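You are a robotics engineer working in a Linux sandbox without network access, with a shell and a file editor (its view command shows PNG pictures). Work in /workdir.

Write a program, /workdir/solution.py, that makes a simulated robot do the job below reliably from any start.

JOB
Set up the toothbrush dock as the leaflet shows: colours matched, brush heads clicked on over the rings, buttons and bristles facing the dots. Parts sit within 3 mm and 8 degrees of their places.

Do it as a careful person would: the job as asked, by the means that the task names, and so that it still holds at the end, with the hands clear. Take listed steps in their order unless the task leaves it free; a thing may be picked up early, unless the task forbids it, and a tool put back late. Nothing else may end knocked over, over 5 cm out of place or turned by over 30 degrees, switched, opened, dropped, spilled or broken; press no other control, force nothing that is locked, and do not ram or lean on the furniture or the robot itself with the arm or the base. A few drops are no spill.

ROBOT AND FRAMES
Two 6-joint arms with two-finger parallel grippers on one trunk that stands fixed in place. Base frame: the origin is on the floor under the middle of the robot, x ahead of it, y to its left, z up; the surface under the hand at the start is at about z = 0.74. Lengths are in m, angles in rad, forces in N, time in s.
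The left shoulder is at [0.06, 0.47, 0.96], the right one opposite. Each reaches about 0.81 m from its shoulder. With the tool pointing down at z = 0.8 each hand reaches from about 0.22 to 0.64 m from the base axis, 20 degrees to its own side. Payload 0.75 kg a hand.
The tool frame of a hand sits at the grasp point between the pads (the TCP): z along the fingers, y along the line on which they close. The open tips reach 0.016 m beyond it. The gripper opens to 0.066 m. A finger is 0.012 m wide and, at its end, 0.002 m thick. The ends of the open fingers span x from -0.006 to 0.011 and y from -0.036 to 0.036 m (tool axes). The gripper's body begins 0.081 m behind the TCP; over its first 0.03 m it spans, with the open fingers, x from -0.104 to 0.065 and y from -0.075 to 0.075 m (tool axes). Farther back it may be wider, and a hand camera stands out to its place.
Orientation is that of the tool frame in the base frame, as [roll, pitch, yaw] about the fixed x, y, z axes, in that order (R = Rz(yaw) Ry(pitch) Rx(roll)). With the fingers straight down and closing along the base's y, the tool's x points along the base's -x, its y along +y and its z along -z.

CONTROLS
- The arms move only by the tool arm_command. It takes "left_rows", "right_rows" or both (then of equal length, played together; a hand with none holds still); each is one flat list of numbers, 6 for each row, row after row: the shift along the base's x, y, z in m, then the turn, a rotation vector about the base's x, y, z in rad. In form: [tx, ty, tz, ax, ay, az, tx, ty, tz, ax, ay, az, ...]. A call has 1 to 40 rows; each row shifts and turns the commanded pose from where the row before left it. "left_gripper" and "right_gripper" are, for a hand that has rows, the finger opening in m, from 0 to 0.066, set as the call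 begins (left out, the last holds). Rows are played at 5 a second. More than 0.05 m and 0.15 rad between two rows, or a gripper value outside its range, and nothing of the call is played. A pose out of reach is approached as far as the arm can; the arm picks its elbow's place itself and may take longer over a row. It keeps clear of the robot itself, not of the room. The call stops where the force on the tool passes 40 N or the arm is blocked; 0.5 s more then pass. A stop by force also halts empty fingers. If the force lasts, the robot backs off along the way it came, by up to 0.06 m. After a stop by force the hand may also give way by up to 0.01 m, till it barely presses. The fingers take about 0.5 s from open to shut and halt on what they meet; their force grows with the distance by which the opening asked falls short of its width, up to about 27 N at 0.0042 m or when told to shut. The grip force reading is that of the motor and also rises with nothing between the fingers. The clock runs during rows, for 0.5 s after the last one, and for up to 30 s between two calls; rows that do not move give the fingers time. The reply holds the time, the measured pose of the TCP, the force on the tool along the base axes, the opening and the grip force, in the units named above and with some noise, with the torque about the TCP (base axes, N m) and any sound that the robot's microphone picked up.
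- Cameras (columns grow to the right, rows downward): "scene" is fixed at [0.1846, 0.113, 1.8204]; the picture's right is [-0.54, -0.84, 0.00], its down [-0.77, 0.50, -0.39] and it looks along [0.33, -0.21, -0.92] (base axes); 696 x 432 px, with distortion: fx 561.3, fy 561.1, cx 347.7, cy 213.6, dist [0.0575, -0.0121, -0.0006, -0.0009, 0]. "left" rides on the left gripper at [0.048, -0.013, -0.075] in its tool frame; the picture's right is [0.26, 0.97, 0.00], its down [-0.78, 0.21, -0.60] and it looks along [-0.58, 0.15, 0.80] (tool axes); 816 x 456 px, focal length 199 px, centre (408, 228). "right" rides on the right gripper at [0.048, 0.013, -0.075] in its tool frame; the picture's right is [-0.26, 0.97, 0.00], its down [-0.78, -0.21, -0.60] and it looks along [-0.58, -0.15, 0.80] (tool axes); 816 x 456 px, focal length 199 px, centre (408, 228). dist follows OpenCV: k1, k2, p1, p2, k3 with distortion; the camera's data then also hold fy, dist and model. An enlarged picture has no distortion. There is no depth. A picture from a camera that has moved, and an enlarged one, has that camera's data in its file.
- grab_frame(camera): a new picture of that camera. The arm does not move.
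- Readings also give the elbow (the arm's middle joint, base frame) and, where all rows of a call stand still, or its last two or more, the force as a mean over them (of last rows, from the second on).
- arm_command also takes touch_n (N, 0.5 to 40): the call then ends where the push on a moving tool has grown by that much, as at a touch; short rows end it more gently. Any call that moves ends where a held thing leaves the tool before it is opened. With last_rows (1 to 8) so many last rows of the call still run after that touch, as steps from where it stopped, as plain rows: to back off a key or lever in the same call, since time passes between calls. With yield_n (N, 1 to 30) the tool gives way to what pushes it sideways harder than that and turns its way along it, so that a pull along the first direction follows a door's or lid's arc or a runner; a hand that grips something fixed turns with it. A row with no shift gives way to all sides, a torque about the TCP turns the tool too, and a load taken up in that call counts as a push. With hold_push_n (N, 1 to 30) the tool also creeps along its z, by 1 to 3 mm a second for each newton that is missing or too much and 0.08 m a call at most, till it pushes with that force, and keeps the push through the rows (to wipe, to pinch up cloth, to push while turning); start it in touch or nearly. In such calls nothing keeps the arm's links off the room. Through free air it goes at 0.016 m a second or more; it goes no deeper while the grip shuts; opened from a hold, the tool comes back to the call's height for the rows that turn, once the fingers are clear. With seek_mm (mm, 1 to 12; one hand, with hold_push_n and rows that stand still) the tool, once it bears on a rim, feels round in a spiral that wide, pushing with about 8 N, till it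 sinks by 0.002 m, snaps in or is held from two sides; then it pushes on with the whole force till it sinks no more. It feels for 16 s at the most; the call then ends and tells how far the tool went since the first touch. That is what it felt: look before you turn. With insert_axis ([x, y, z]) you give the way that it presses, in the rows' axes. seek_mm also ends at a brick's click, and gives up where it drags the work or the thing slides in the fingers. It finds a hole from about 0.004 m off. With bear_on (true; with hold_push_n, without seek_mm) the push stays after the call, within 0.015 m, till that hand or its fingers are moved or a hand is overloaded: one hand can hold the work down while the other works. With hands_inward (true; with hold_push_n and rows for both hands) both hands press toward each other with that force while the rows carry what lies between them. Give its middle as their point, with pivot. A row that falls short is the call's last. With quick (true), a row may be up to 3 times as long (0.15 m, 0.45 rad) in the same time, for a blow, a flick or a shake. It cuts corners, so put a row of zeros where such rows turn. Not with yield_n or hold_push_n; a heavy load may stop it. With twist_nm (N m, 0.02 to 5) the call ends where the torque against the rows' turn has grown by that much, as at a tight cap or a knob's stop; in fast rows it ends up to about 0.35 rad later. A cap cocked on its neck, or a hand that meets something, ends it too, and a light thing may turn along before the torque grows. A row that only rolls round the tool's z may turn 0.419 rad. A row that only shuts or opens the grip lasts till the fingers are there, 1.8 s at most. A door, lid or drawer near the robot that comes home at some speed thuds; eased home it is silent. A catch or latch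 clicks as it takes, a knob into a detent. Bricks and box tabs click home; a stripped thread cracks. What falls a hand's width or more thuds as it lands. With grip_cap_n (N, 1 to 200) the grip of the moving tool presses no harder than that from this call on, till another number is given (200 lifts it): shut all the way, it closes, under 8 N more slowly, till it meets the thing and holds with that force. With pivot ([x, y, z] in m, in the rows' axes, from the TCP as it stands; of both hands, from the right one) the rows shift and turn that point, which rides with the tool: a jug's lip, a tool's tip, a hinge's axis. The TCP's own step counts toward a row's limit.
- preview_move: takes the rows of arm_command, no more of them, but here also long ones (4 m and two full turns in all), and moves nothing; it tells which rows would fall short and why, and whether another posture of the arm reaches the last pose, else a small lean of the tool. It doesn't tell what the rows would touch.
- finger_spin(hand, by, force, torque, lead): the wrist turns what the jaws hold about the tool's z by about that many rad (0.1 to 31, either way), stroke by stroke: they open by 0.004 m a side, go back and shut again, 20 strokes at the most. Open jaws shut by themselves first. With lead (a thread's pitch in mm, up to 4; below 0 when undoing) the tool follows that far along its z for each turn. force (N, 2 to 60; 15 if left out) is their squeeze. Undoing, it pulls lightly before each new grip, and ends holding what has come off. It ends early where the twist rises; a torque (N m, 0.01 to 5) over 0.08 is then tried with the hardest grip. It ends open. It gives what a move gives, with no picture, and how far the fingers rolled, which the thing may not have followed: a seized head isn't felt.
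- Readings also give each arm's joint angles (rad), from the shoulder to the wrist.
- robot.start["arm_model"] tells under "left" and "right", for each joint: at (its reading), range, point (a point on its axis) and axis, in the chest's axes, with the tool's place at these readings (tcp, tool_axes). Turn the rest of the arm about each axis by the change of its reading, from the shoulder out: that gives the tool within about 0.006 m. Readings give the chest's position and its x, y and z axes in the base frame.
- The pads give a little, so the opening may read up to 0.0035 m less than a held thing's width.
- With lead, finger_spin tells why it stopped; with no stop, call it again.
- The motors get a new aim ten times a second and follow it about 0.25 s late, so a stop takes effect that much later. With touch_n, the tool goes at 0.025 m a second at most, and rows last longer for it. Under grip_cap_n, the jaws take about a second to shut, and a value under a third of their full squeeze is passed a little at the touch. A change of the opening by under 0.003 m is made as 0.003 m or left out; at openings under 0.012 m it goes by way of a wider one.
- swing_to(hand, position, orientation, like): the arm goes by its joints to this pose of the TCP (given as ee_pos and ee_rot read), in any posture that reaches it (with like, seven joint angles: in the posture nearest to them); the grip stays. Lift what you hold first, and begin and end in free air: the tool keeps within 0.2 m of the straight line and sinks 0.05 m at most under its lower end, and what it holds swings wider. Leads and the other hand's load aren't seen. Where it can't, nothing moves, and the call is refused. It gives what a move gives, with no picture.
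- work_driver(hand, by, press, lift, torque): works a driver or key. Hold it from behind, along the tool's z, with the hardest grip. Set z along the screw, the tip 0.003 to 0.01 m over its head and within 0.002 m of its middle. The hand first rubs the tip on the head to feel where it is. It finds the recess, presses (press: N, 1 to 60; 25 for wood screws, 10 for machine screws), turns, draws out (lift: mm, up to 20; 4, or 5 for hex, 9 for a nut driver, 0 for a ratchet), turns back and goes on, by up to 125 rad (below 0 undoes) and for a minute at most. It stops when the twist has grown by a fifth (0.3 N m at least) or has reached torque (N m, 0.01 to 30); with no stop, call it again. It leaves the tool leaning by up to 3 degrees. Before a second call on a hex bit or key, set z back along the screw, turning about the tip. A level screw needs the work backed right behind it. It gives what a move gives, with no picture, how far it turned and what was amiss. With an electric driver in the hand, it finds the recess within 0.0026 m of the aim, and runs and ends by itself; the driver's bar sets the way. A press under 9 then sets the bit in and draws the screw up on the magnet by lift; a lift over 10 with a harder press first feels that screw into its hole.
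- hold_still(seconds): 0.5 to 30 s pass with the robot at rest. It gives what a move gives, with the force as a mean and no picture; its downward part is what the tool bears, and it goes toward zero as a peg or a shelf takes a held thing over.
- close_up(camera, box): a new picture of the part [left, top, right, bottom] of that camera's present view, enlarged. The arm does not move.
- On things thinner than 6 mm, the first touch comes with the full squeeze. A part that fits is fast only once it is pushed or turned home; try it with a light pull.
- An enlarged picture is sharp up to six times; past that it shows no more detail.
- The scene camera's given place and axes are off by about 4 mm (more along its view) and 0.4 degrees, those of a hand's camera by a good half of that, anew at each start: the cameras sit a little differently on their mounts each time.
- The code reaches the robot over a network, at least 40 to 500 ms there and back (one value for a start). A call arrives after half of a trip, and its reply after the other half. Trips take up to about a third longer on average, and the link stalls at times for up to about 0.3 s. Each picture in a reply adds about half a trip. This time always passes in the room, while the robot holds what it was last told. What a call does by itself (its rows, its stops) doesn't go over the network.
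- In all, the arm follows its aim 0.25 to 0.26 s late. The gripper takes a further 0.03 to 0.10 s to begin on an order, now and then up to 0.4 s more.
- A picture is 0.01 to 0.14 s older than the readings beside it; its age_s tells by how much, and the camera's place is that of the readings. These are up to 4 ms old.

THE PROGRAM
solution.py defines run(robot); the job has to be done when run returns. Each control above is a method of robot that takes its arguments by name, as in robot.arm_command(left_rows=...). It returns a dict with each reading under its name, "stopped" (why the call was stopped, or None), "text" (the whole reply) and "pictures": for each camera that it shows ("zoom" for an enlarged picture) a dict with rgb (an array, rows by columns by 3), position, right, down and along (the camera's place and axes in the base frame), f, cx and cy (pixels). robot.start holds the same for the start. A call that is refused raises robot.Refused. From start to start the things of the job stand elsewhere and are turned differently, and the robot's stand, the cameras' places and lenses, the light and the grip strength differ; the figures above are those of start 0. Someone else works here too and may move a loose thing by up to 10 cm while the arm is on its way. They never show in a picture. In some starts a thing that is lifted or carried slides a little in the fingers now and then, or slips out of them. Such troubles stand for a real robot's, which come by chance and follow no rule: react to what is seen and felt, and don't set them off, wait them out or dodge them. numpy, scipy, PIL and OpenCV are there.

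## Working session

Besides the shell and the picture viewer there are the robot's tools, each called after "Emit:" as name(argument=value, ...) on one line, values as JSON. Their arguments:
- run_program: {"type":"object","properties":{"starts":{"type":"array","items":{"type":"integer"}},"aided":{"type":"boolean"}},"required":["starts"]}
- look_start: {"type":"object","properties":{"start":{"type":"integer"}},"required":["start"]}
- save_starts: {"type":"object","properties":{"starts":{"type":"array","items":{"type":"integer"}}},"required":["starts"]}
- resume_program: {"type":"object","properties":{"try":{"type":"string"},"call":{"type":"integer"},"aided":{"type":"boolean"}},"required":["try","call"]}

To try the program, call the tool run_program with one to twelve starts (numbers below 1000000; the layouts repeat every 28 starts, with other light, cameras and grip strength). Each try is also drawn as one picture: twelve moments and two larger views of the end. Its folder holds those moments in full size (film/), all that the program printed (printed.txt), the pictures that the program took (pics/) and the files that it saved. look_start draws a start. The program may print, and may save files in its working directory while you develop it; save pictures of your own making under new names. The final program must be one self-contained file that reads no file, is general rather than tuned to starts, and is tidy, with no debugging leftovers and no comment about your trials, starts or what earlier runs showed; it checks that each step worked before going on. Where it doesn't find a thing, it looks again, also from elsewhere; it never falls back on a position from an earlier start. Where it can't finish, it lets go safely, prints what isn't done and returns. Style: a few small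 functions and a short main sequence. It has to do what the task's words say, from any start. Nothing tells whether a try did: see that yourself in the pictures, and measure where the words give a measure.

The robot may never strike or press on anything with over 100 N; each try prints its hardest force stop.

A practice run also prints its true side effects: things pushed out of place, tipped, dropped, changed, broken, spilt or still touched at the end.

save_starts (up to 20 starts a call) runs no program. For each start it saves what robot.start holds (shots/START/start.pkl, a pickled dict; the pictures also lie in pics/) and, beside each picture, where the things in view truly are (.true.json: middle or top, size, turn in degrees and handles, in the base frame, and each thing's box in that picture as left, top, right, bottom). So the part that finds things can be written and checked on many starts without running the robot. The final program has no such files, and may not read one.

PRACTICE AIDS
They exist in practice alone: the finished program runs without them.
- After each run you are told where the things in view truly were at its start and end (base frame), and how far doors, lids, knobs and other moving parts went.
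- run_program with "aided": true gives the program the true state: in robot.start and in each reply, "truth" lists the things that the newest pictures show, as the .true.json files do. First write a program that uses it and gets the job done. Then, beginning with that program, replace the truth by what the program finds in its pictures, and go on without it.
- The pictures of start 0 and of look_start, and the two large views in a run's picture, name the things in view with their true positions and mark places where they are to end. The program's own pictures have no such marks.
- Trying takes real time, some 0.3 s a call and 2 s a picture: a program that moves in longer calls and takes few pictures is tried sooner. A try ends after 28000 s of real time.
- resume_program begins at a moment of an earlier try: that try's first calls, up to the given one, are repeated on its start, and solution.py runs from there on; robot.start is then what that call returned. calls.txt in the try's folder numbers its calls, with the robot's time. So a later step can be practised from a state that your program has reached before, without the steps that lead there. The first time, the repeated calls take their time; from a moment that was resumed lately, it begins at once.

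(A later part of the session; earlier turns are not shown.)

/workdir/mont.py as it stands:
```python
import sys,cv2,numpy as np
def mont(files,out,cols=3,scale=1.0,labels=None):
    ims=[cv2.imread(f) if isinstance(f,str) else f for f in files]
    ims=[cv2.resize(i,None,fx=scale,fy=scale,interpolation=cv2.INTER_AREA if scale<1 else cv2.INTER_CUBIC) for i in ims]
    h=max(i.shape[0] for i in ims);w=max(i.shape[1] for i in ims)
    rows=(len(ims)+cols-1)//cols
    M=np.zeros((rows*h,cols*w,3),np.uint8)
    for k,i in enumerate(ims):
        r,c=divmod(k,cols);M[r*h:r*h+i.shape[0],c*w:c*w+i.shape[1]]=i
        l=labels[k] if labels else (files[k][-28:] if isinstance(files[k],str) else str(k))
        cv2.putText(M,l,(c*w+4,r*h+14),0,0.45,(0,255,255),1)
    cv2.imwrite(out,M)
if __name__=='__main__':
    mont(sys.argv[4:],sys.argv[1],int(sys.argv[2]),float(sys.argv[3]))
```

View /workdir/v/a.png

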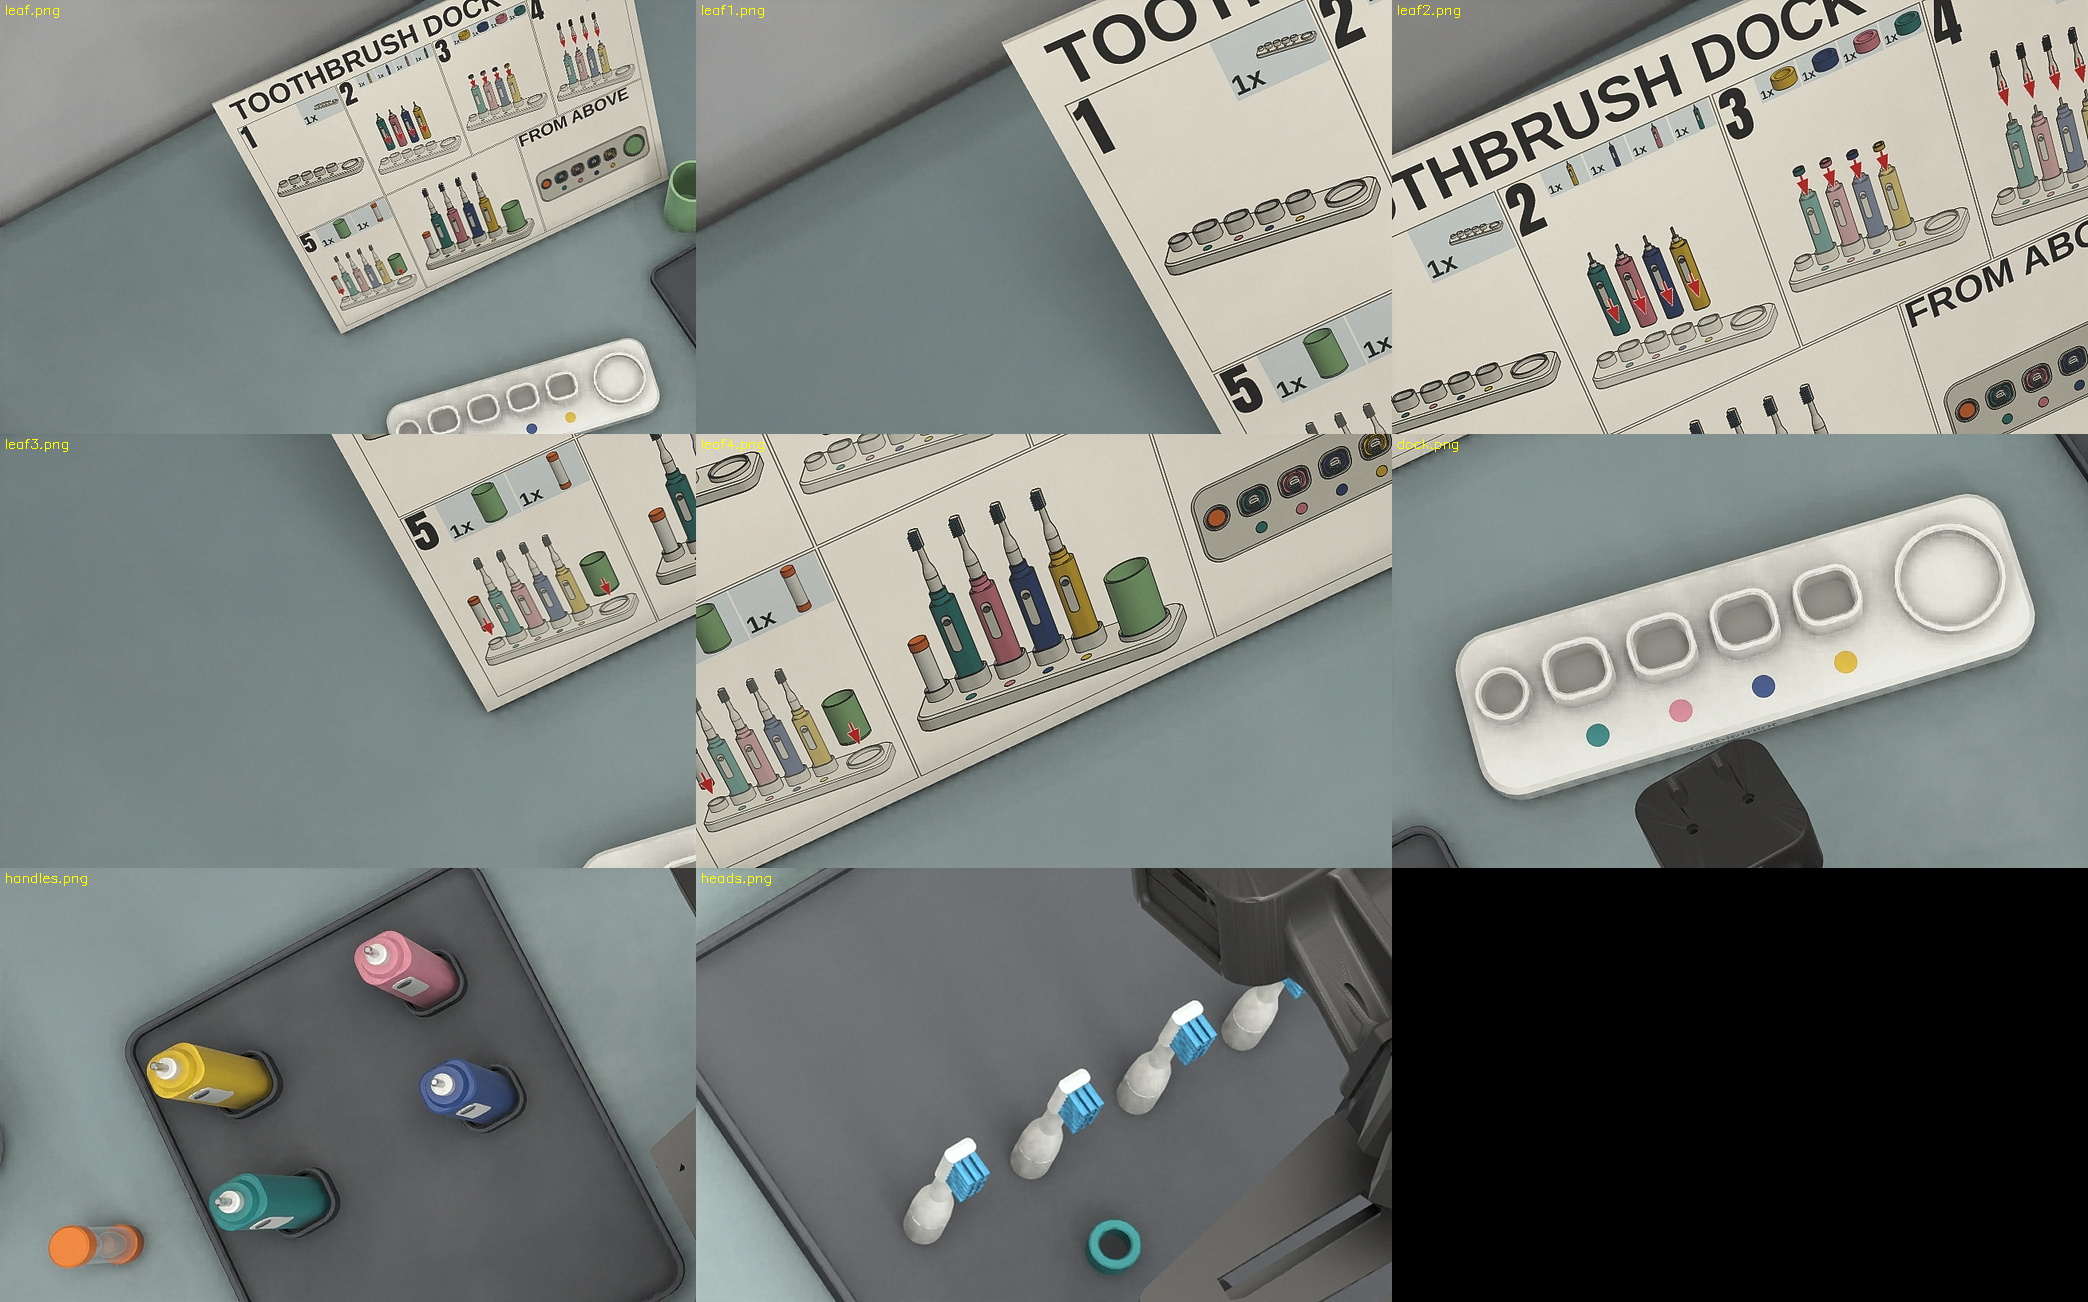

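View /workdir/runs/004_start10/film.png

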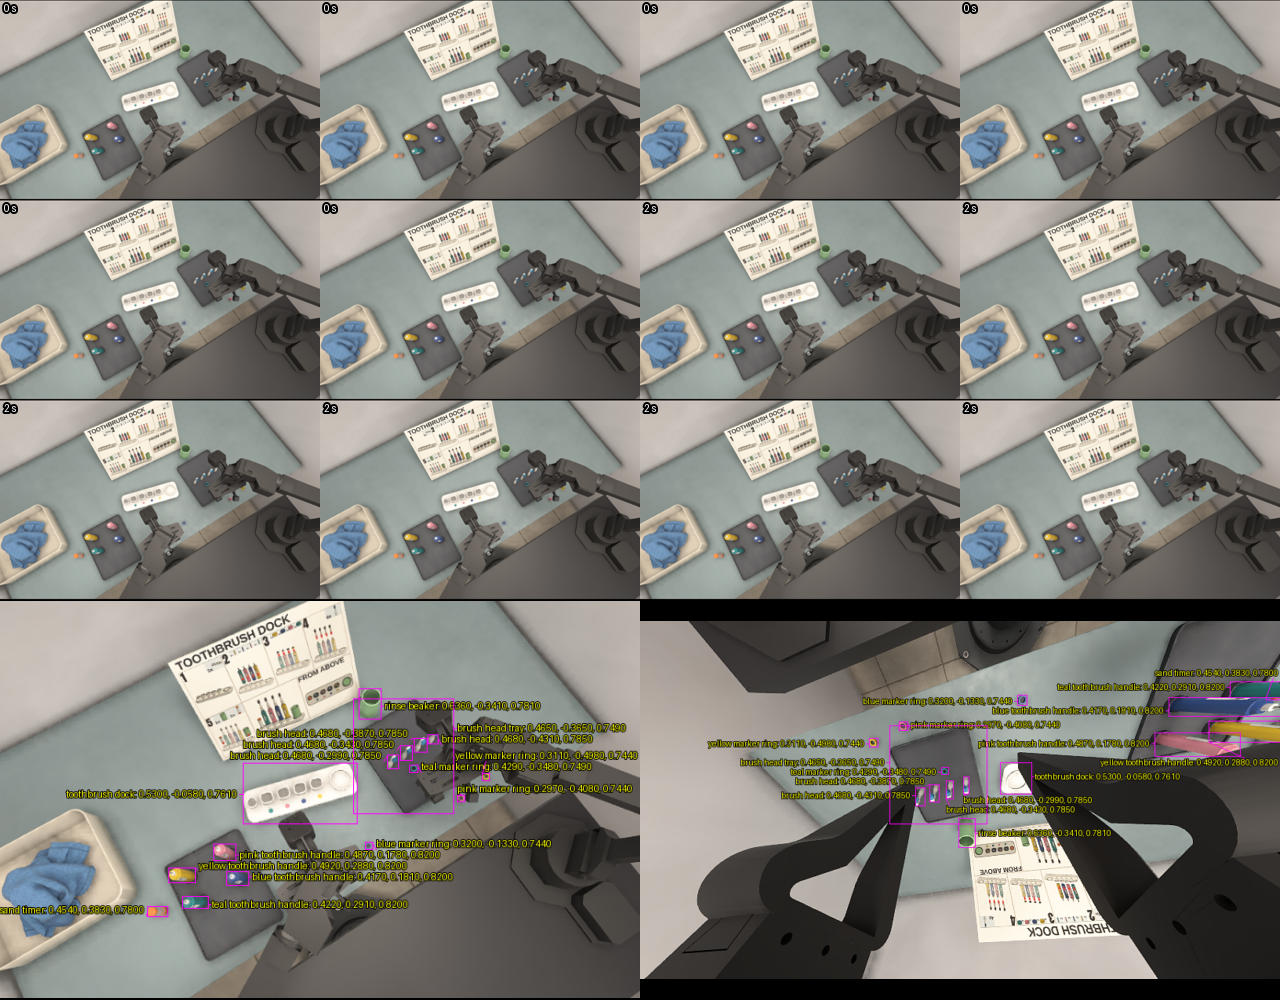

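```bash
cd /workdir; cat > x0.py <<'E'
import numpy as np, cv2, pickle, time
from scipy.spatial.transform import Rotation as Rot
np.set_printoptions(precision=4,suppress=True,linewidth=150)
def tool_R(az,tilt,roll=0):
    return (Rot.from_euler('z',az)*Rot.from_euler('y',-tilt)*Rot.from_matrix(np.diag([-1.,1,-1]))*Rot.from_euler('z',roll)).as_matrix()
class X:
    def __init__(s,robot):
        s.r=robot; s.last=robot.start; s.log=[]
        s.cmd={h:s.pose(h) for h in ('left','right')}
    def pose(s,h):
        return np.array(s.last[h+'_ee_pos']),Rot.from_euler('xyz',s.last[h+'_ee_rot']).as_matrix()
    def go(s,h,p,R=None,grip=None,step=0.03,turn=0.12,still=0,**kw):
        p0,R0=s.cmd[h]; R=R0 if R is None else R; p=np.array(p,float)
        rv=Rot.from_matrix(R@R0.T).as_rotvec()
        n=int(max(1,np.ceil(np.linalg.norm(p-p0)/step),np.ceil(np.linalg.norm(rv)/turn)))
        rows=list(np.r_[p-p0,rv]/n)*n+[0.]*6*still
        a={h+'_rows':[float(x) for x in rows]}
        if grip is not None: a[h+'_gripper']=grip
        t=time.time()
        s.last=s.r.arm_command(**a,**kw); s.cmd[h]=(p,R)
        q,Q=s.pose(h)
        print(h,'to',p,'err mm',(q-p)*1e3,'deg',np.degrees(Rot.from_matrix(Q@R.T).as_rotvec()),'F',s.last[h+'_wrist_force'],s.last['stopped'],'real %.1f'%(time.time()-t),list(s.last.get('pictures',{})))
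        s.log.append(('go',h,p,R,s.last))
        return s.last
    def pic(s,name,cam,box=None):
        t=time.time()
        r=s.r.grab_frame(camera=cam) if box is None else s.r.close_up(camera=cam,box=[int(b) for b in box])
        p=r['pictures'][cam if box is None else 'zoom']
        cv2.imwrite(name+'.png',p['rgb'][:,:,::-1]); s.log.append(('pic',name,cam,p,{k:v for k,v in s.last.items() if k!='pictures'},r.get('truth')))
        print('pic',name,'real %.1f'%(time.time()-t),list(r))
        return p
    def zoom_at(s,name,cam,P,k):
        p=s.r.grab_frame(camera=cam)['pictures'][cam]
        d=np.array(P)-p['position']; u=p['f']*d@p['right']/(d@p['along'])+p['cx']; v=p['f']*d@p['down']/(d@p['along'])+p['cy']
        H,W=p['rgb'].shape[:2]
        u=np.clip(u,W/2/k,W-W/2/k); v=np.clip(v,H/2/k,H-H/2/k)
        return s.pic(name,cam,[u-W/2/k,v-H/2/k,u+W/2/k,v+H/2/k])
    def save(s): pickle.dump(s.log,open('log.pkl','wb'))
E
cat > solution.py <<'E'
import sys; sys.path.insert(0,'/workdir')
from x0 import *
def run(robot):
    x=X(robot); D=np.radians
    print([m for m in dir(robot) if not m.startswith('_')])
    r=x.go('left',[0.3,0.3,1.05]); print(r['text']); print(list(r))
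    r=x.go('right',[0.45,-0.12,0.92],tool_R(D(30),D(15))); print(r['text'])
    x.go('right',[0.45,-0.12,0.92],still=2)
    x.go('right',[0.45,-0.12,0.92],still=2)
    x.pic('a','right'); x.zoom_at('a2','right',[0.53,-0.058,0.77],2)
    for i in range(6): x.go('right',x.cmd['right'][0]+[0.001,0,0])
    for i in range(8): x.go('right',x.cmd['right'][0]-[0.001,0,0])
    for i in range(6): x.go('right',x.cmd['right'][0]+[0,0.001,0])
    for i in range(8): x.go('right',x.cmd['right'][0]-[0,0.001,0])
    for i in range(6): x.go('right',x.cmd['right'][0]+[0,0,0.001])
    for i in range(8): x.go('right',x.cmd['right'][0]-[0,0,0.001])
    x.go('right',[0.48,-0.06,0.84],tool_R(D(0),D(40)))
    x.pic('b','right'); x.zoom_at('b2','right',[0.53,-0.058,0.77],3)
    x.go('left',[0.37,0.24,0.95],tool_R(D(-30),D(45)))
    x.go('left',[0.37,0.20,0.88],tool_R(D(-20),D(45)))
    x.pic('c','left'); x.zoom_at('c2','left',[0.417,0.181,0.88],3);x.zoom_at('c3','left',[0.417,0.181,0.78],3)
    print(robot.preview_move(left_rows=[0.3,-0.3,0,0,0,0]))
    x.save()
E
```

```text
(no output)
```

Emit:
run_program(starts=[10], aided=true)

```text
start 10: the program ran to its end; ended at 50 s after 61 calls; force stops 0; side effects: none; picture: runs/005_start10/film.png
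truly, at the start (base frame, m): toothbrush dock middle [0.53, -0.058, 0.761], turned -105.0 degrees; teal toothbrush handle middle [0.422, 0.291, 0.82], turned -93.0 degrees; teal marker ring middle [0.429, -0.348, 0.749], turned -172.0 degrees; pink toothbrush handle middle [0.487, 0.178, 0.82], turned -93.0 degrees; pink marker ring middle [0.297, -0.408, 0.744], turned -36.0 degrees; blue toothbrush handle middle [0.417, 0.181, 0.82], turned -93.0 degrees; blue marker ring middle [0.32, -0.133, 0.744], turned -157.0 degrees; yellow toothbrush handle middle [0.492, 0.288, 0.82], turned -93.0 degrees; yellow marker ring middle [0.311, -0.498, 0.744], turned -31.0 degrees; rinse beaker middle [0.636, -0.341, 0.781], turned 12.0 degrees; sand timer middle [0.454, 0.383, 0.78], turned -9.0 degrees; brush head middle [0.468, -0.299, 0.785], turned -90.0 degrees; brush head middle [0.468, -0.343, 0.785], turned -90.0 degrees; brush head middle [0.468, -0.387, 0.785], turned -90.0 degrees; brush head middle [0.468, -0.431, 0.785], turned -90.0 degrees; brush head tray middle [0.465, -0.365, 0.749], turned -90.0 degrees
truly, at the end (base frame, m): toothbrush dock middle [0.53, -0.058, 0.761], turned -105.0 degrees; teal toothbrush handle middle [0.422, 0.291, 0.82], turned -93.0 degrees; teal marker ring middle [0.429, -0.348, 0.749], turned -172.0 degrees; pink toothbrush handle middle [0.487, 0.178, 0.82], turned -93.0 degrees; pink marker ring middle [0.297, -0.408, 0.744], turned -36.0 degrees; blue toothbrush handle middle [0.417, 0.181, 0.82], turned -93.0 degrees; yellow toothbrush handle middle [0.492, 0.288, 0.82], turned -93.0 degrees; yellow marker ring middle [0.311, -0.498, 0.744], turned -31.0 degrees; rinse beaker middle [0.636, -0.341, 0.781], turned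 12.0 degrees; sand timer middle [0.454, 0.383, 0.78], turned -9.0 degrees; brush head middle [0.468, -0.299, 0.785], turned -90.0 degrees; brush head middle [0.468, -0.343, 0.785], turned -90.0 degrees; brush head middle [0.468, -0.387, 0.785], turned -90.0 degrees; brush head middle [0.468, -0.431, 0.785], turned -90.0 degrees; handle tray middle [0.414, 0.237, 0.748], turned -93.0 degrees; brush head tray middle [0.465, -0.365, 0.749], turned -90.0 degrees
 at its end (1 is at the shoulder); short by 0.1 m and 0.0 rad; no clear posture reaches the last pose from here)', 'truth': [{'name': 'toothbrush dock', 'centre': [0.53, -0.058, 0.761], 'size': [0.296, 0.088, 0.042], 'yaw': -105.0, 'tilt': 0, 'foot_top_z': [0.74, 0.782]}, {'name': 'teal toothbrush handle', 'centre': [0.422, 0.291, 0.82], 'size': [0.026, 0.022, 0.149], 'yaw': -93.0, 'tilt': 0, 'foot_top_z': [0.745, 0.894]}, {'name': 'teal marker ring', 'centre': [0.429, -0.348, 0.749], 'size': [0.018, 0.017, 0.008], 'yaw': -172.0, 'tilt': 0, 'foot_top_z': [0.745, 0.753]}, {'name': 'pink toothbrush handle', 'centre': [0.487, 0.178, 0.82], 'size': [0.026, 0.022, 0.149], 'yaw': -93.0, 'tilt': 0, 'foot_top_z': [0.745, 0.894]}, {'name': 'pink marker ring', 'centre': [0.297, -0.408, 0.744], 'size': [0.018, 0.017, 0.008], 'yaw': -36.0, 'tilt': 0, 'foot_top_z': [0.74, 0.748]}, {'name': 'blue toothbrush handle', 'centre': [0.417, 0.181, 0.82], 'size': [0.026, 0.022, 0.149], 'yaw': -93.0, 'tilt': 0, 'foot_top_z': [0.745, 0.894]}, {'name': 'blue marker ring', 'centre': [0.32, -0.133, 0.744], 'size': [0.018, 0.017, 0.008], 'yaw': -157.0, 'tilt': 0, 'foot_top_z': [0.74, 0.748]}, {'name': 'yellow toothbrush handle', 'centre': [0.492, 0.288, 0.82], 'size': [0.026, 0.022, 0.149], 'yaw': -93.0, 'tilt': 0, 'foot_top_z': [0.745, 0.894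]}, {'name': 'yellow marker ring', 'centre': [0.311, -0.498, 0.744], 'size': [0.018, 0.017, 0.008], 'yaw': -31.0, 'tilt': 0, 'foot_top_z': [0.74, 0.748]}, {'name': 'rinse beaker', 'centre': [0.636, -0.341, 0.781], 'size': [0.05, 0.05, 0.082], 'yaw': 12.0, 'tilt': 0, 'foot_top_z': [0.74, 0.822]}, {'name': 'sand timer', 'centre': [0.454, 0.383, 0.78], 'size': [0.02, 0.02, 0.08], 'yaw': -9.0, 'tilt': 0, 'foot_top_z': [0.74, 0.82]}, {'name': 'brush head', 'centre': [0.468, -0.299, 0.785], 'size': [0.014, 0.018, 0.08], 'yaw': -90.0, 'tilt': 0, 'foot_top_z': [0.745, 0.825]}, {'name': 'brush head', 'centre': [0.468, -0.343, 0.785], 'size': [0.014, 0.018, 0.08], 'yaw': -90.0, 'tilt': 0, 'foot_top_z': [0.745, 0.825]}, {'name': 'brush head', 'centre': [0.468, -0.387, 0.785], 'size': [0.014, 0.018, 0.08], 'yaw': -90.0, 'tilt': 0, 'foot_top_z': [0.745, 0.825]}, {'name': 'brush head', 'centre': [0.468, -0.431, 0.785], 'size': [0.014, 0.018, 0.08], 'yaw': -90.0, 'tilt': 0, 'foot_top_z': [0.745, 0.825]}, {'name': 'handle tray', 'centre': [0.414, 0.237, 0.748], 'size': [0.21, 0.26, 0.017], 'yaw': -93.0, 'tilt': 0, 'foot_top_z': [0.74, 0.757]}], 'pictures': {}}
```

```bash
cd /workdir; cut -c1-260 runs/005_start10/printed.txt; cd runs/005_start10; python3 ../../mont.py ../../v/a.png 2 1 a.png a2.png b.png b2.png c.png c2.png c3.png film/11*; head -20 calls.txt | cut -c1-200
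```

```text
['Refused', 'start']
left to [0.3  0.3  1.05] err mm [ 0.3 -1.3  2.6] deg [-0.2283  0.8024  0.06  ] F [3.2, -2.5, 2.0] None real 1.9 []
time_s: 2.6
left_ee_pos: [0.3003, 0.2987, 1.0526]
left_ee_rot: [3.133, -0.019, 3.141]
left_wrist_force: [3.2, -2.5, 2.0]
left_wrist_torque: [0.14, 0.09, 0.01]
left_grip_width: 0.0659
left_gripper_force: 0.0
left_joint angles: [0.616, -0.197, 0.0, 1.813, 0.005, 1.546, 0.614]
left_elbow: [0.06, 0.47, 1.2659]
right_ee_pos: [0.3245, -0.2643, 1.075]
right_ee_rot: [-3.135, -0.007, -3.142]
right_wrist_force: [0.2, 1.3, 1.0]
right_wrist_torque: [-0.06, 0.11, 0.01]
right_grip_width: 0.0659
right_gripper_force: 0.0
right_joint angles: [0.661, -0.073, 0.0, 1.607, 0.0, 1.618, 0.661]
right_elbow: [0.0892, -0.4471, 1.2639]
left joints allow a turn about the tool's z of: [3.665, -2.443]
chest position: [0.0001, 0.0001, 0.9598]
chest axes: [[1.0, 0.0, 0.0], [0.0, 1.0, 0.0], [0.0, 0.0, 1.0]]
['stopped', 'text', 'time_s', 'left_ee_pos', 'left_ee_rot', 'left_wrist_force', 'left_wrist_torque', 'left_grip_width', 'left_gripper_force', 'left_joint angles', 'left_elbow', 'right_ee_pos', 'right_ee_rot', 'right_wrist_force', 'right_wrist_torque', 'right_g
right to [ 0.45 -0.12  0.92] err mm [-4.6 -6.2 -2.7] deg [-0.2004  0.8624 -0.3352] F [-4.3, -4.0, 0.4] None real 1.8 []
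time_s: 5.0
left_ee_pos: [0.3002, 0.3001, 1.0522]
left_ee_rot: [3.133, -0.019, 3.141]
left_wrist_force: [3.2, -2.8, 1.4]
left_wrist_torque: [0.07, 0.06, 0.03]
left_grip_width: 0.0659
left_gripper_force: 0.0
left_joint angles: [0.613, -0.199, 0.0, 1.817, 0.005, 1.546, 0.611]
left_elbow: [0.059, 0.4711, 1.2659]
right_ee_pos: [0.4454, -0.1262, 0.9173]
right_ee_rot: [3.137, 0.247, -2.625]
right_wrist_force: [-4.3, -4.0, 0.4]
right_wrist_torque: [-0.08, 0.13, 0.01]
right_grip_width: 0.0659
right_gripper_force: 0.1
right_joint angles: [0.749, 0.449, 0.0, 1.44, -0.061, 1.014, 0.255]
right_elbow: [0.1949, -0.345, 1.205]
right joints allow a turn about the tool's z of: [2.793, -3.316]
chest position: [0.0001, 0.0001, 0.9598]
chest axes: [[1.0, 0.0, 0.0], [0.0, 1.0, 0.0], [0.0, 0.0, 1.0]]
right to [ 0.45 -0.12  0.92] err mm [-3.8 -5.2 -2.9] deg [-0.0673  0.7407 -0.263 ] F [-3.5, -3.9, -0.5] None real 1.3 []
right to [ 0.45 -0.12  0.92] err mm [-3.5 -4.9 -2.7] deg [-0.0389  0.691  -0.2629] F [-3.4, -4.4, 0.7] None real 1.0 []
pic a real 0.7 ['stopped', 'text', 'taken', 'truth', 'pictures']
pic a2 real 0.8 ['stopped', 'text', '2.00 times; it has an f, cx and cy of its own', 'truth', 'pictures']
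right to [ 0.451 -0.12   0.92 ] err mm [-4.2 -4.6 -2.4] deg [-0.0389  0.691  -0.2629] F [-3.2, -3.0, -0.1] None real 0.8 []
right to [ 0.452 -0.12   0.92 ] err mm [-4.3 -3.7 -2.5] deg [ 0.0175  0.5915 -0.148 ] F [-4.4, -3.6, -0.7] None real 0.6 []
right to [ 0.453 -0.12   0.92 ] err mm [-5.  -3.4 -2.9] deg [ 0.0169  0.5915 -0.0334] F [-4.9, -5.7, 0.5] None real 0.7 []
right to [ 0.454 -0.12   0.92 ] err mm [-4.3 -2.  -2.3] deg [0.0828 0.3653 0.0671] F [-5.0, -4.5, -1.1] None real 0.9 []
right to [ 0.455 -0.12   0.92 ] err mm [-4.8 -2.3 -1.7] deg [0.0828 0.3653 0.0671] F [-5.2, -4.8, -1.3] None real 0.7 []
right to [ 0.456 -0.12   0.92 ] err mm [-4.7 -2.2 -2.2] deg [0.0828 0.3653 0.0671] F [-4.9, -5.4, -0.5] None real 0.6 []
right to [ 0.455 -0.12   0.92 ] err mm [-3.5 -2.1 -2.1] deg [0.0828 0.3653 0.0671] F [-2.4, -3.0, 0.1] None real 0.6 []
right to [ 0.454 -0.12   0.92 ] err mm [-2.4 -2.  -2. ] deg [0.188  0.2937 0.0822] F [-3.2, -3.0, -0.7] None real 0.7 []
right to [ 0.453 -0.12   0.92 ] err mm [-1.4 -2.  -2.1] deg [0.1021 0.4426 0.0817] F [-0.2, 0.4, 1.1] None real 0.7 []
right to [ 0.452 -0.12   0.92 ] err mm [-0.6 -1.8 -2.3] deg [ 0.1311  0.3929 -0.0327] F [0.4, -0.1, 1.4] None real 0.7 []
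right to [ 0.451 -0.12   0.92 ] err mm [-0.7 -1.1 -2.5] deg [ 0.1311  0.3929 -0.0327] F [1.7, 1.7, 1.6] None real 0.9 []
right to [ 0.45 -0.12  0.92] err mm [-0.2 -1.2 -3.4] deg [-0.0311  0.5639 -0.048 ] F [2.9, 1.1, 1.1] None real 0.7 []
right to [ 0.449 -0.12   0.92 ] err mm [ 0.2 -1.6 -4.1] deg [-0.0409  0.6908  0.0809] F [3.4, 2.9, 1.7] None real 0.6 []
right to [ 0.448 -0.12   0.92 ] err mm [-0.7 -0.9 -5.6] deg [-0.0696  0.7405  0.0808] F [3.9, 2.7, 1.4] None real 0.6 []
right to [ 0.448 -0.119  0.92 ] err mm [-1.6 -1.5 -6.3] deg [-0.2228  0.7843  0.0516] F [1.4, 0.8, 0.1] None real 0.6 []
right to [ 0.448 -0.118  0.92 ] err mm [-1.8 -2.3 -6.3] deg [-0.2228  0.7843  0.0516] F [-2.1, -1.4, 0.0] None real 0.6 []
right to [ 0.448 -0.117  0.92 ] err mm [-1.8 -3.2 -6.3] deg [-0.2228  0.7843  0.0516] F [-1.5, -1.5, -1.0] None real 0.7 []
right to [ 0.448 -0.116  0.92 ] err mm [-2.8 -3.  -6.3] deg [-0.1264  0.8398  0.0232] F [-0.8, -1.4, 0.4] None real 0.9 []
right to [ 0.448 -0.115  0.92 ] err mm [-2.8 -3.9 -6.3] deg [-0.1268  0.8398  0.0804] F [-1.4, -1.6, 0.0] None real 0.9 []
right to [ 0.448 -0.114  0.92 ] err mm [-2.8 -4.4 -6. ] deg [-0.0688  0.7406 -0.0338] F [-3.9, -4.4, -1.8] None real 0.8 []
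right to [ 0.448 -0.115  0.92 ] err mm [-2.7 -3.2 -5.8] deg [-0.0982  0.7901  0.0806] F [-3.6, -3.3, -0.7] None real 0.7 []
right to [ 0.448 -0.116  0.92 ] err mm [-2.6 -2.1 -5.7] deg [-0.0982  0.7901  0.0806] F [-0.6, 0.1, 0.9] None real 0.7 []
right to [ 0.448 -0.117  0.92 ] err mm [-2.6 -1.1 -5.7] deg [-0.0982  0.7901  0.0806] F [-1.4, -1.7, -0.8] None real 0.6 []
right to [ 0.448 -0.118  0.92 ] err mm [-1.9 -0.8 -5.5] deg [-0.1942  0.7347  0.0517] F [-0.2, -0.3, -0.2] None real 0.8 []
right to [ 0.448 -0.119  0.92 ] err mm [-1.2 -0.8 -5.7] deg [-0.1942  0.7347  0.0517] F [1.4, 2.2, 1.2] None real 0.6 []
right to [ 0.448 -0.12   0.92 ] err mm [-1.1 -0.1 -5.9] deg [-0.1942  0.7347  0.0517] F [2.4, 2.9, 0.6] None real 0.7 []
right to [ 0.448 -0.121  0.92 ] err mm [-2.4 -0.6 -8.3] deg [-0.4056  0.8773  0.1371] F [3.5, 3.0, 0.6] None real 0.7 []
right to [ 0.448 -0.122  0.92 ] err mm [-2.3 -0.1 -8.9] deg [-0.463   0.9765  0.137 ] F [3.1, 3.3, 0.1] None real 0.7 []
right to [ 0.448 -0.122  0.921] err mm [ -2.4  -0.6 -10.3] deg [-0.5204  1.0757  0.1369] F [2.3, 1.7, -0.4] None real 0.7 []
right to [ 0.448 -0.122  0.922] err mm [ -2.6  -0.7 -11.3] deg [-0.5204  1.0757  0.1369] F [2.5, 1.8, 0.2] None real 0.7 []
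right to [ 0.448 -0.122  0.923] err mm [ -2.6  -0.8 -12.3] deg [-0.5204  1.0757  0.1369] F [1.6, 2.1, -0.7] None real 0.9 []
right to [ 0.448 -0.122  0.924] err mm [ -2.4  -1.2 -13.3] deg [-0.6254  1.015   0.1058] F [2.6, 3.2, -0.1] None real 0.6 []
right to [ 0.448 -0.122  0.925] err mm [ -2.8  -1.9 -14.4] deg [-0.6832  1.2463  0.1226] F [0.9, 1.1, -1.1] None real 0.6 []
right to [ 0.448 -0.122  0.926] err mm [ -3.4  -2.3 -15.4] deg [-0.8743  1.3343  0.0918] F [1.0, -0.1, -1.5] None real 0.6 []
right to [ 0.448 -0.122  0.925] err mm [ -3.4  -2.2 -14.2] deg [-0.8743  1.3343  0.0918] F [0.3, -0.3, -1.0] None real 0.7 []
right to [ 0.448 -0.122  0.924] err mm [ -3.4  -2.2 -13. ] deg [-0.8743  1.3343  0.0918] F [2.4, 2.7, -1.5] None real 0.7 []
right to [ 0.448 -0.122  0.923] err mm [ -3.4  -2.3 -12. ] deg [-0.8743  1.3343  0.0918] F [2.6, 3.0, 0.5] None real 0.7 []
right to [ 0.448 -0.122  0.922] err mm [ -3.1  -2.  -10.9] deg [-0.7402  1.2133  0.1059] F [3.5, 4.2, 0.3] None real 0.8 []
right to [ 0.448 -0.122  0.921] err mm [-3.  -2.  -9.9] deg [-0.7402  1.2133  0.1059] F [1.9, 1.4, -0.5] None real 0.6 []
right to [ 0.448 -0.122  0.92 ] err mm [-2.7 -1.8 -8.7] deg [-0.6828  1.1142  0.1058] F [2.2, 2.6, 0.5] None real 0.7 []
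right to [ 0.448 -0.122  0.919] err mm [-2.5 -1.6 -7.7] deg [-0.5204  1.0757  0.1369] F [2.4, 1.5, 1.3] None real 0.7 []
right to [ 0.448 -0.122  0.918] err mm [-1.6 -1.1 -6.8] deg [-0.377   0.8277  0.1372] F [2.6, 3.6, 0.4] None real 0.7 []
right to [ 0.48 -0.06  0.84] err mm [-6.  -6.2 -3.4] deg [-0.0195  0.2939  0.592 ] F [-2.6, -5.7, 0.6] None real 1.3 []
pic b real 0.9 ['stopped', 'text', 'taken', 'truth', 'pictures']
pic b2 real 0.6 ['stopped', 'text', '3.00 times; it has an f, cx and cy of its own', 'truth', 'pictures']
left to [0.37 0.24 0.95] err mm [-0.9  4.2 13.7] deg [-1.0848  0.1854 -0.6389] F [-0.5, 0.0, 2.6] None real 2.0 []
left to [0.37 0.2  0.88] err mm [-5.6  6.   8.4] deg [-0.9094  0.4165 -1.0258] F [-1.4, 2.6, 1.0] None real 0.9 []
pic c real 0.7 ['stopped', 'text', 'taken', 'truth', 'pictures']
pic c2 real 0.6 ['stopped', 'text', '3.00 times; it has an f, cx and cy of its own', 'truth', 'pictures']
pic c3 real 0.5 ['stopped', 'text', '3.00 times; it has an f, cx and cy of its own', 'truth', 'pictures']
{'stopped': None, 'text': 'left hand would fall short: row 1 (row 1: joint 2 at its end (1 is at the shoulder); short by 0.1 m and 0.0 rad; no clear posture reaches the last pose from here)', 'left hand would fall short': 'row 1 (row 1: joint 2 at its end (1 i
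1 2.6 s arm_command
2 5.0 s arm_command
3 6.3 s arm_command
4 7.5 s arm_command
5 7.6 s grab_frame
6 7.8 s grab_frame
7 8.0 s close_up
8 8.9 s arm_command
9 9.8 s arm_command
10 10.6 s arm_command
11 11.4 s arm_command
12 12.2 s arm_command
13 13.1 s arm_command
14 13.9 s arm_command
15 14.7 s arm_command
16 15.6 s arm_command
17 16.4 s arm_command
18 17.2 s arm_command
19 18.0 s arm_command
20 18.9 s arm_command
```

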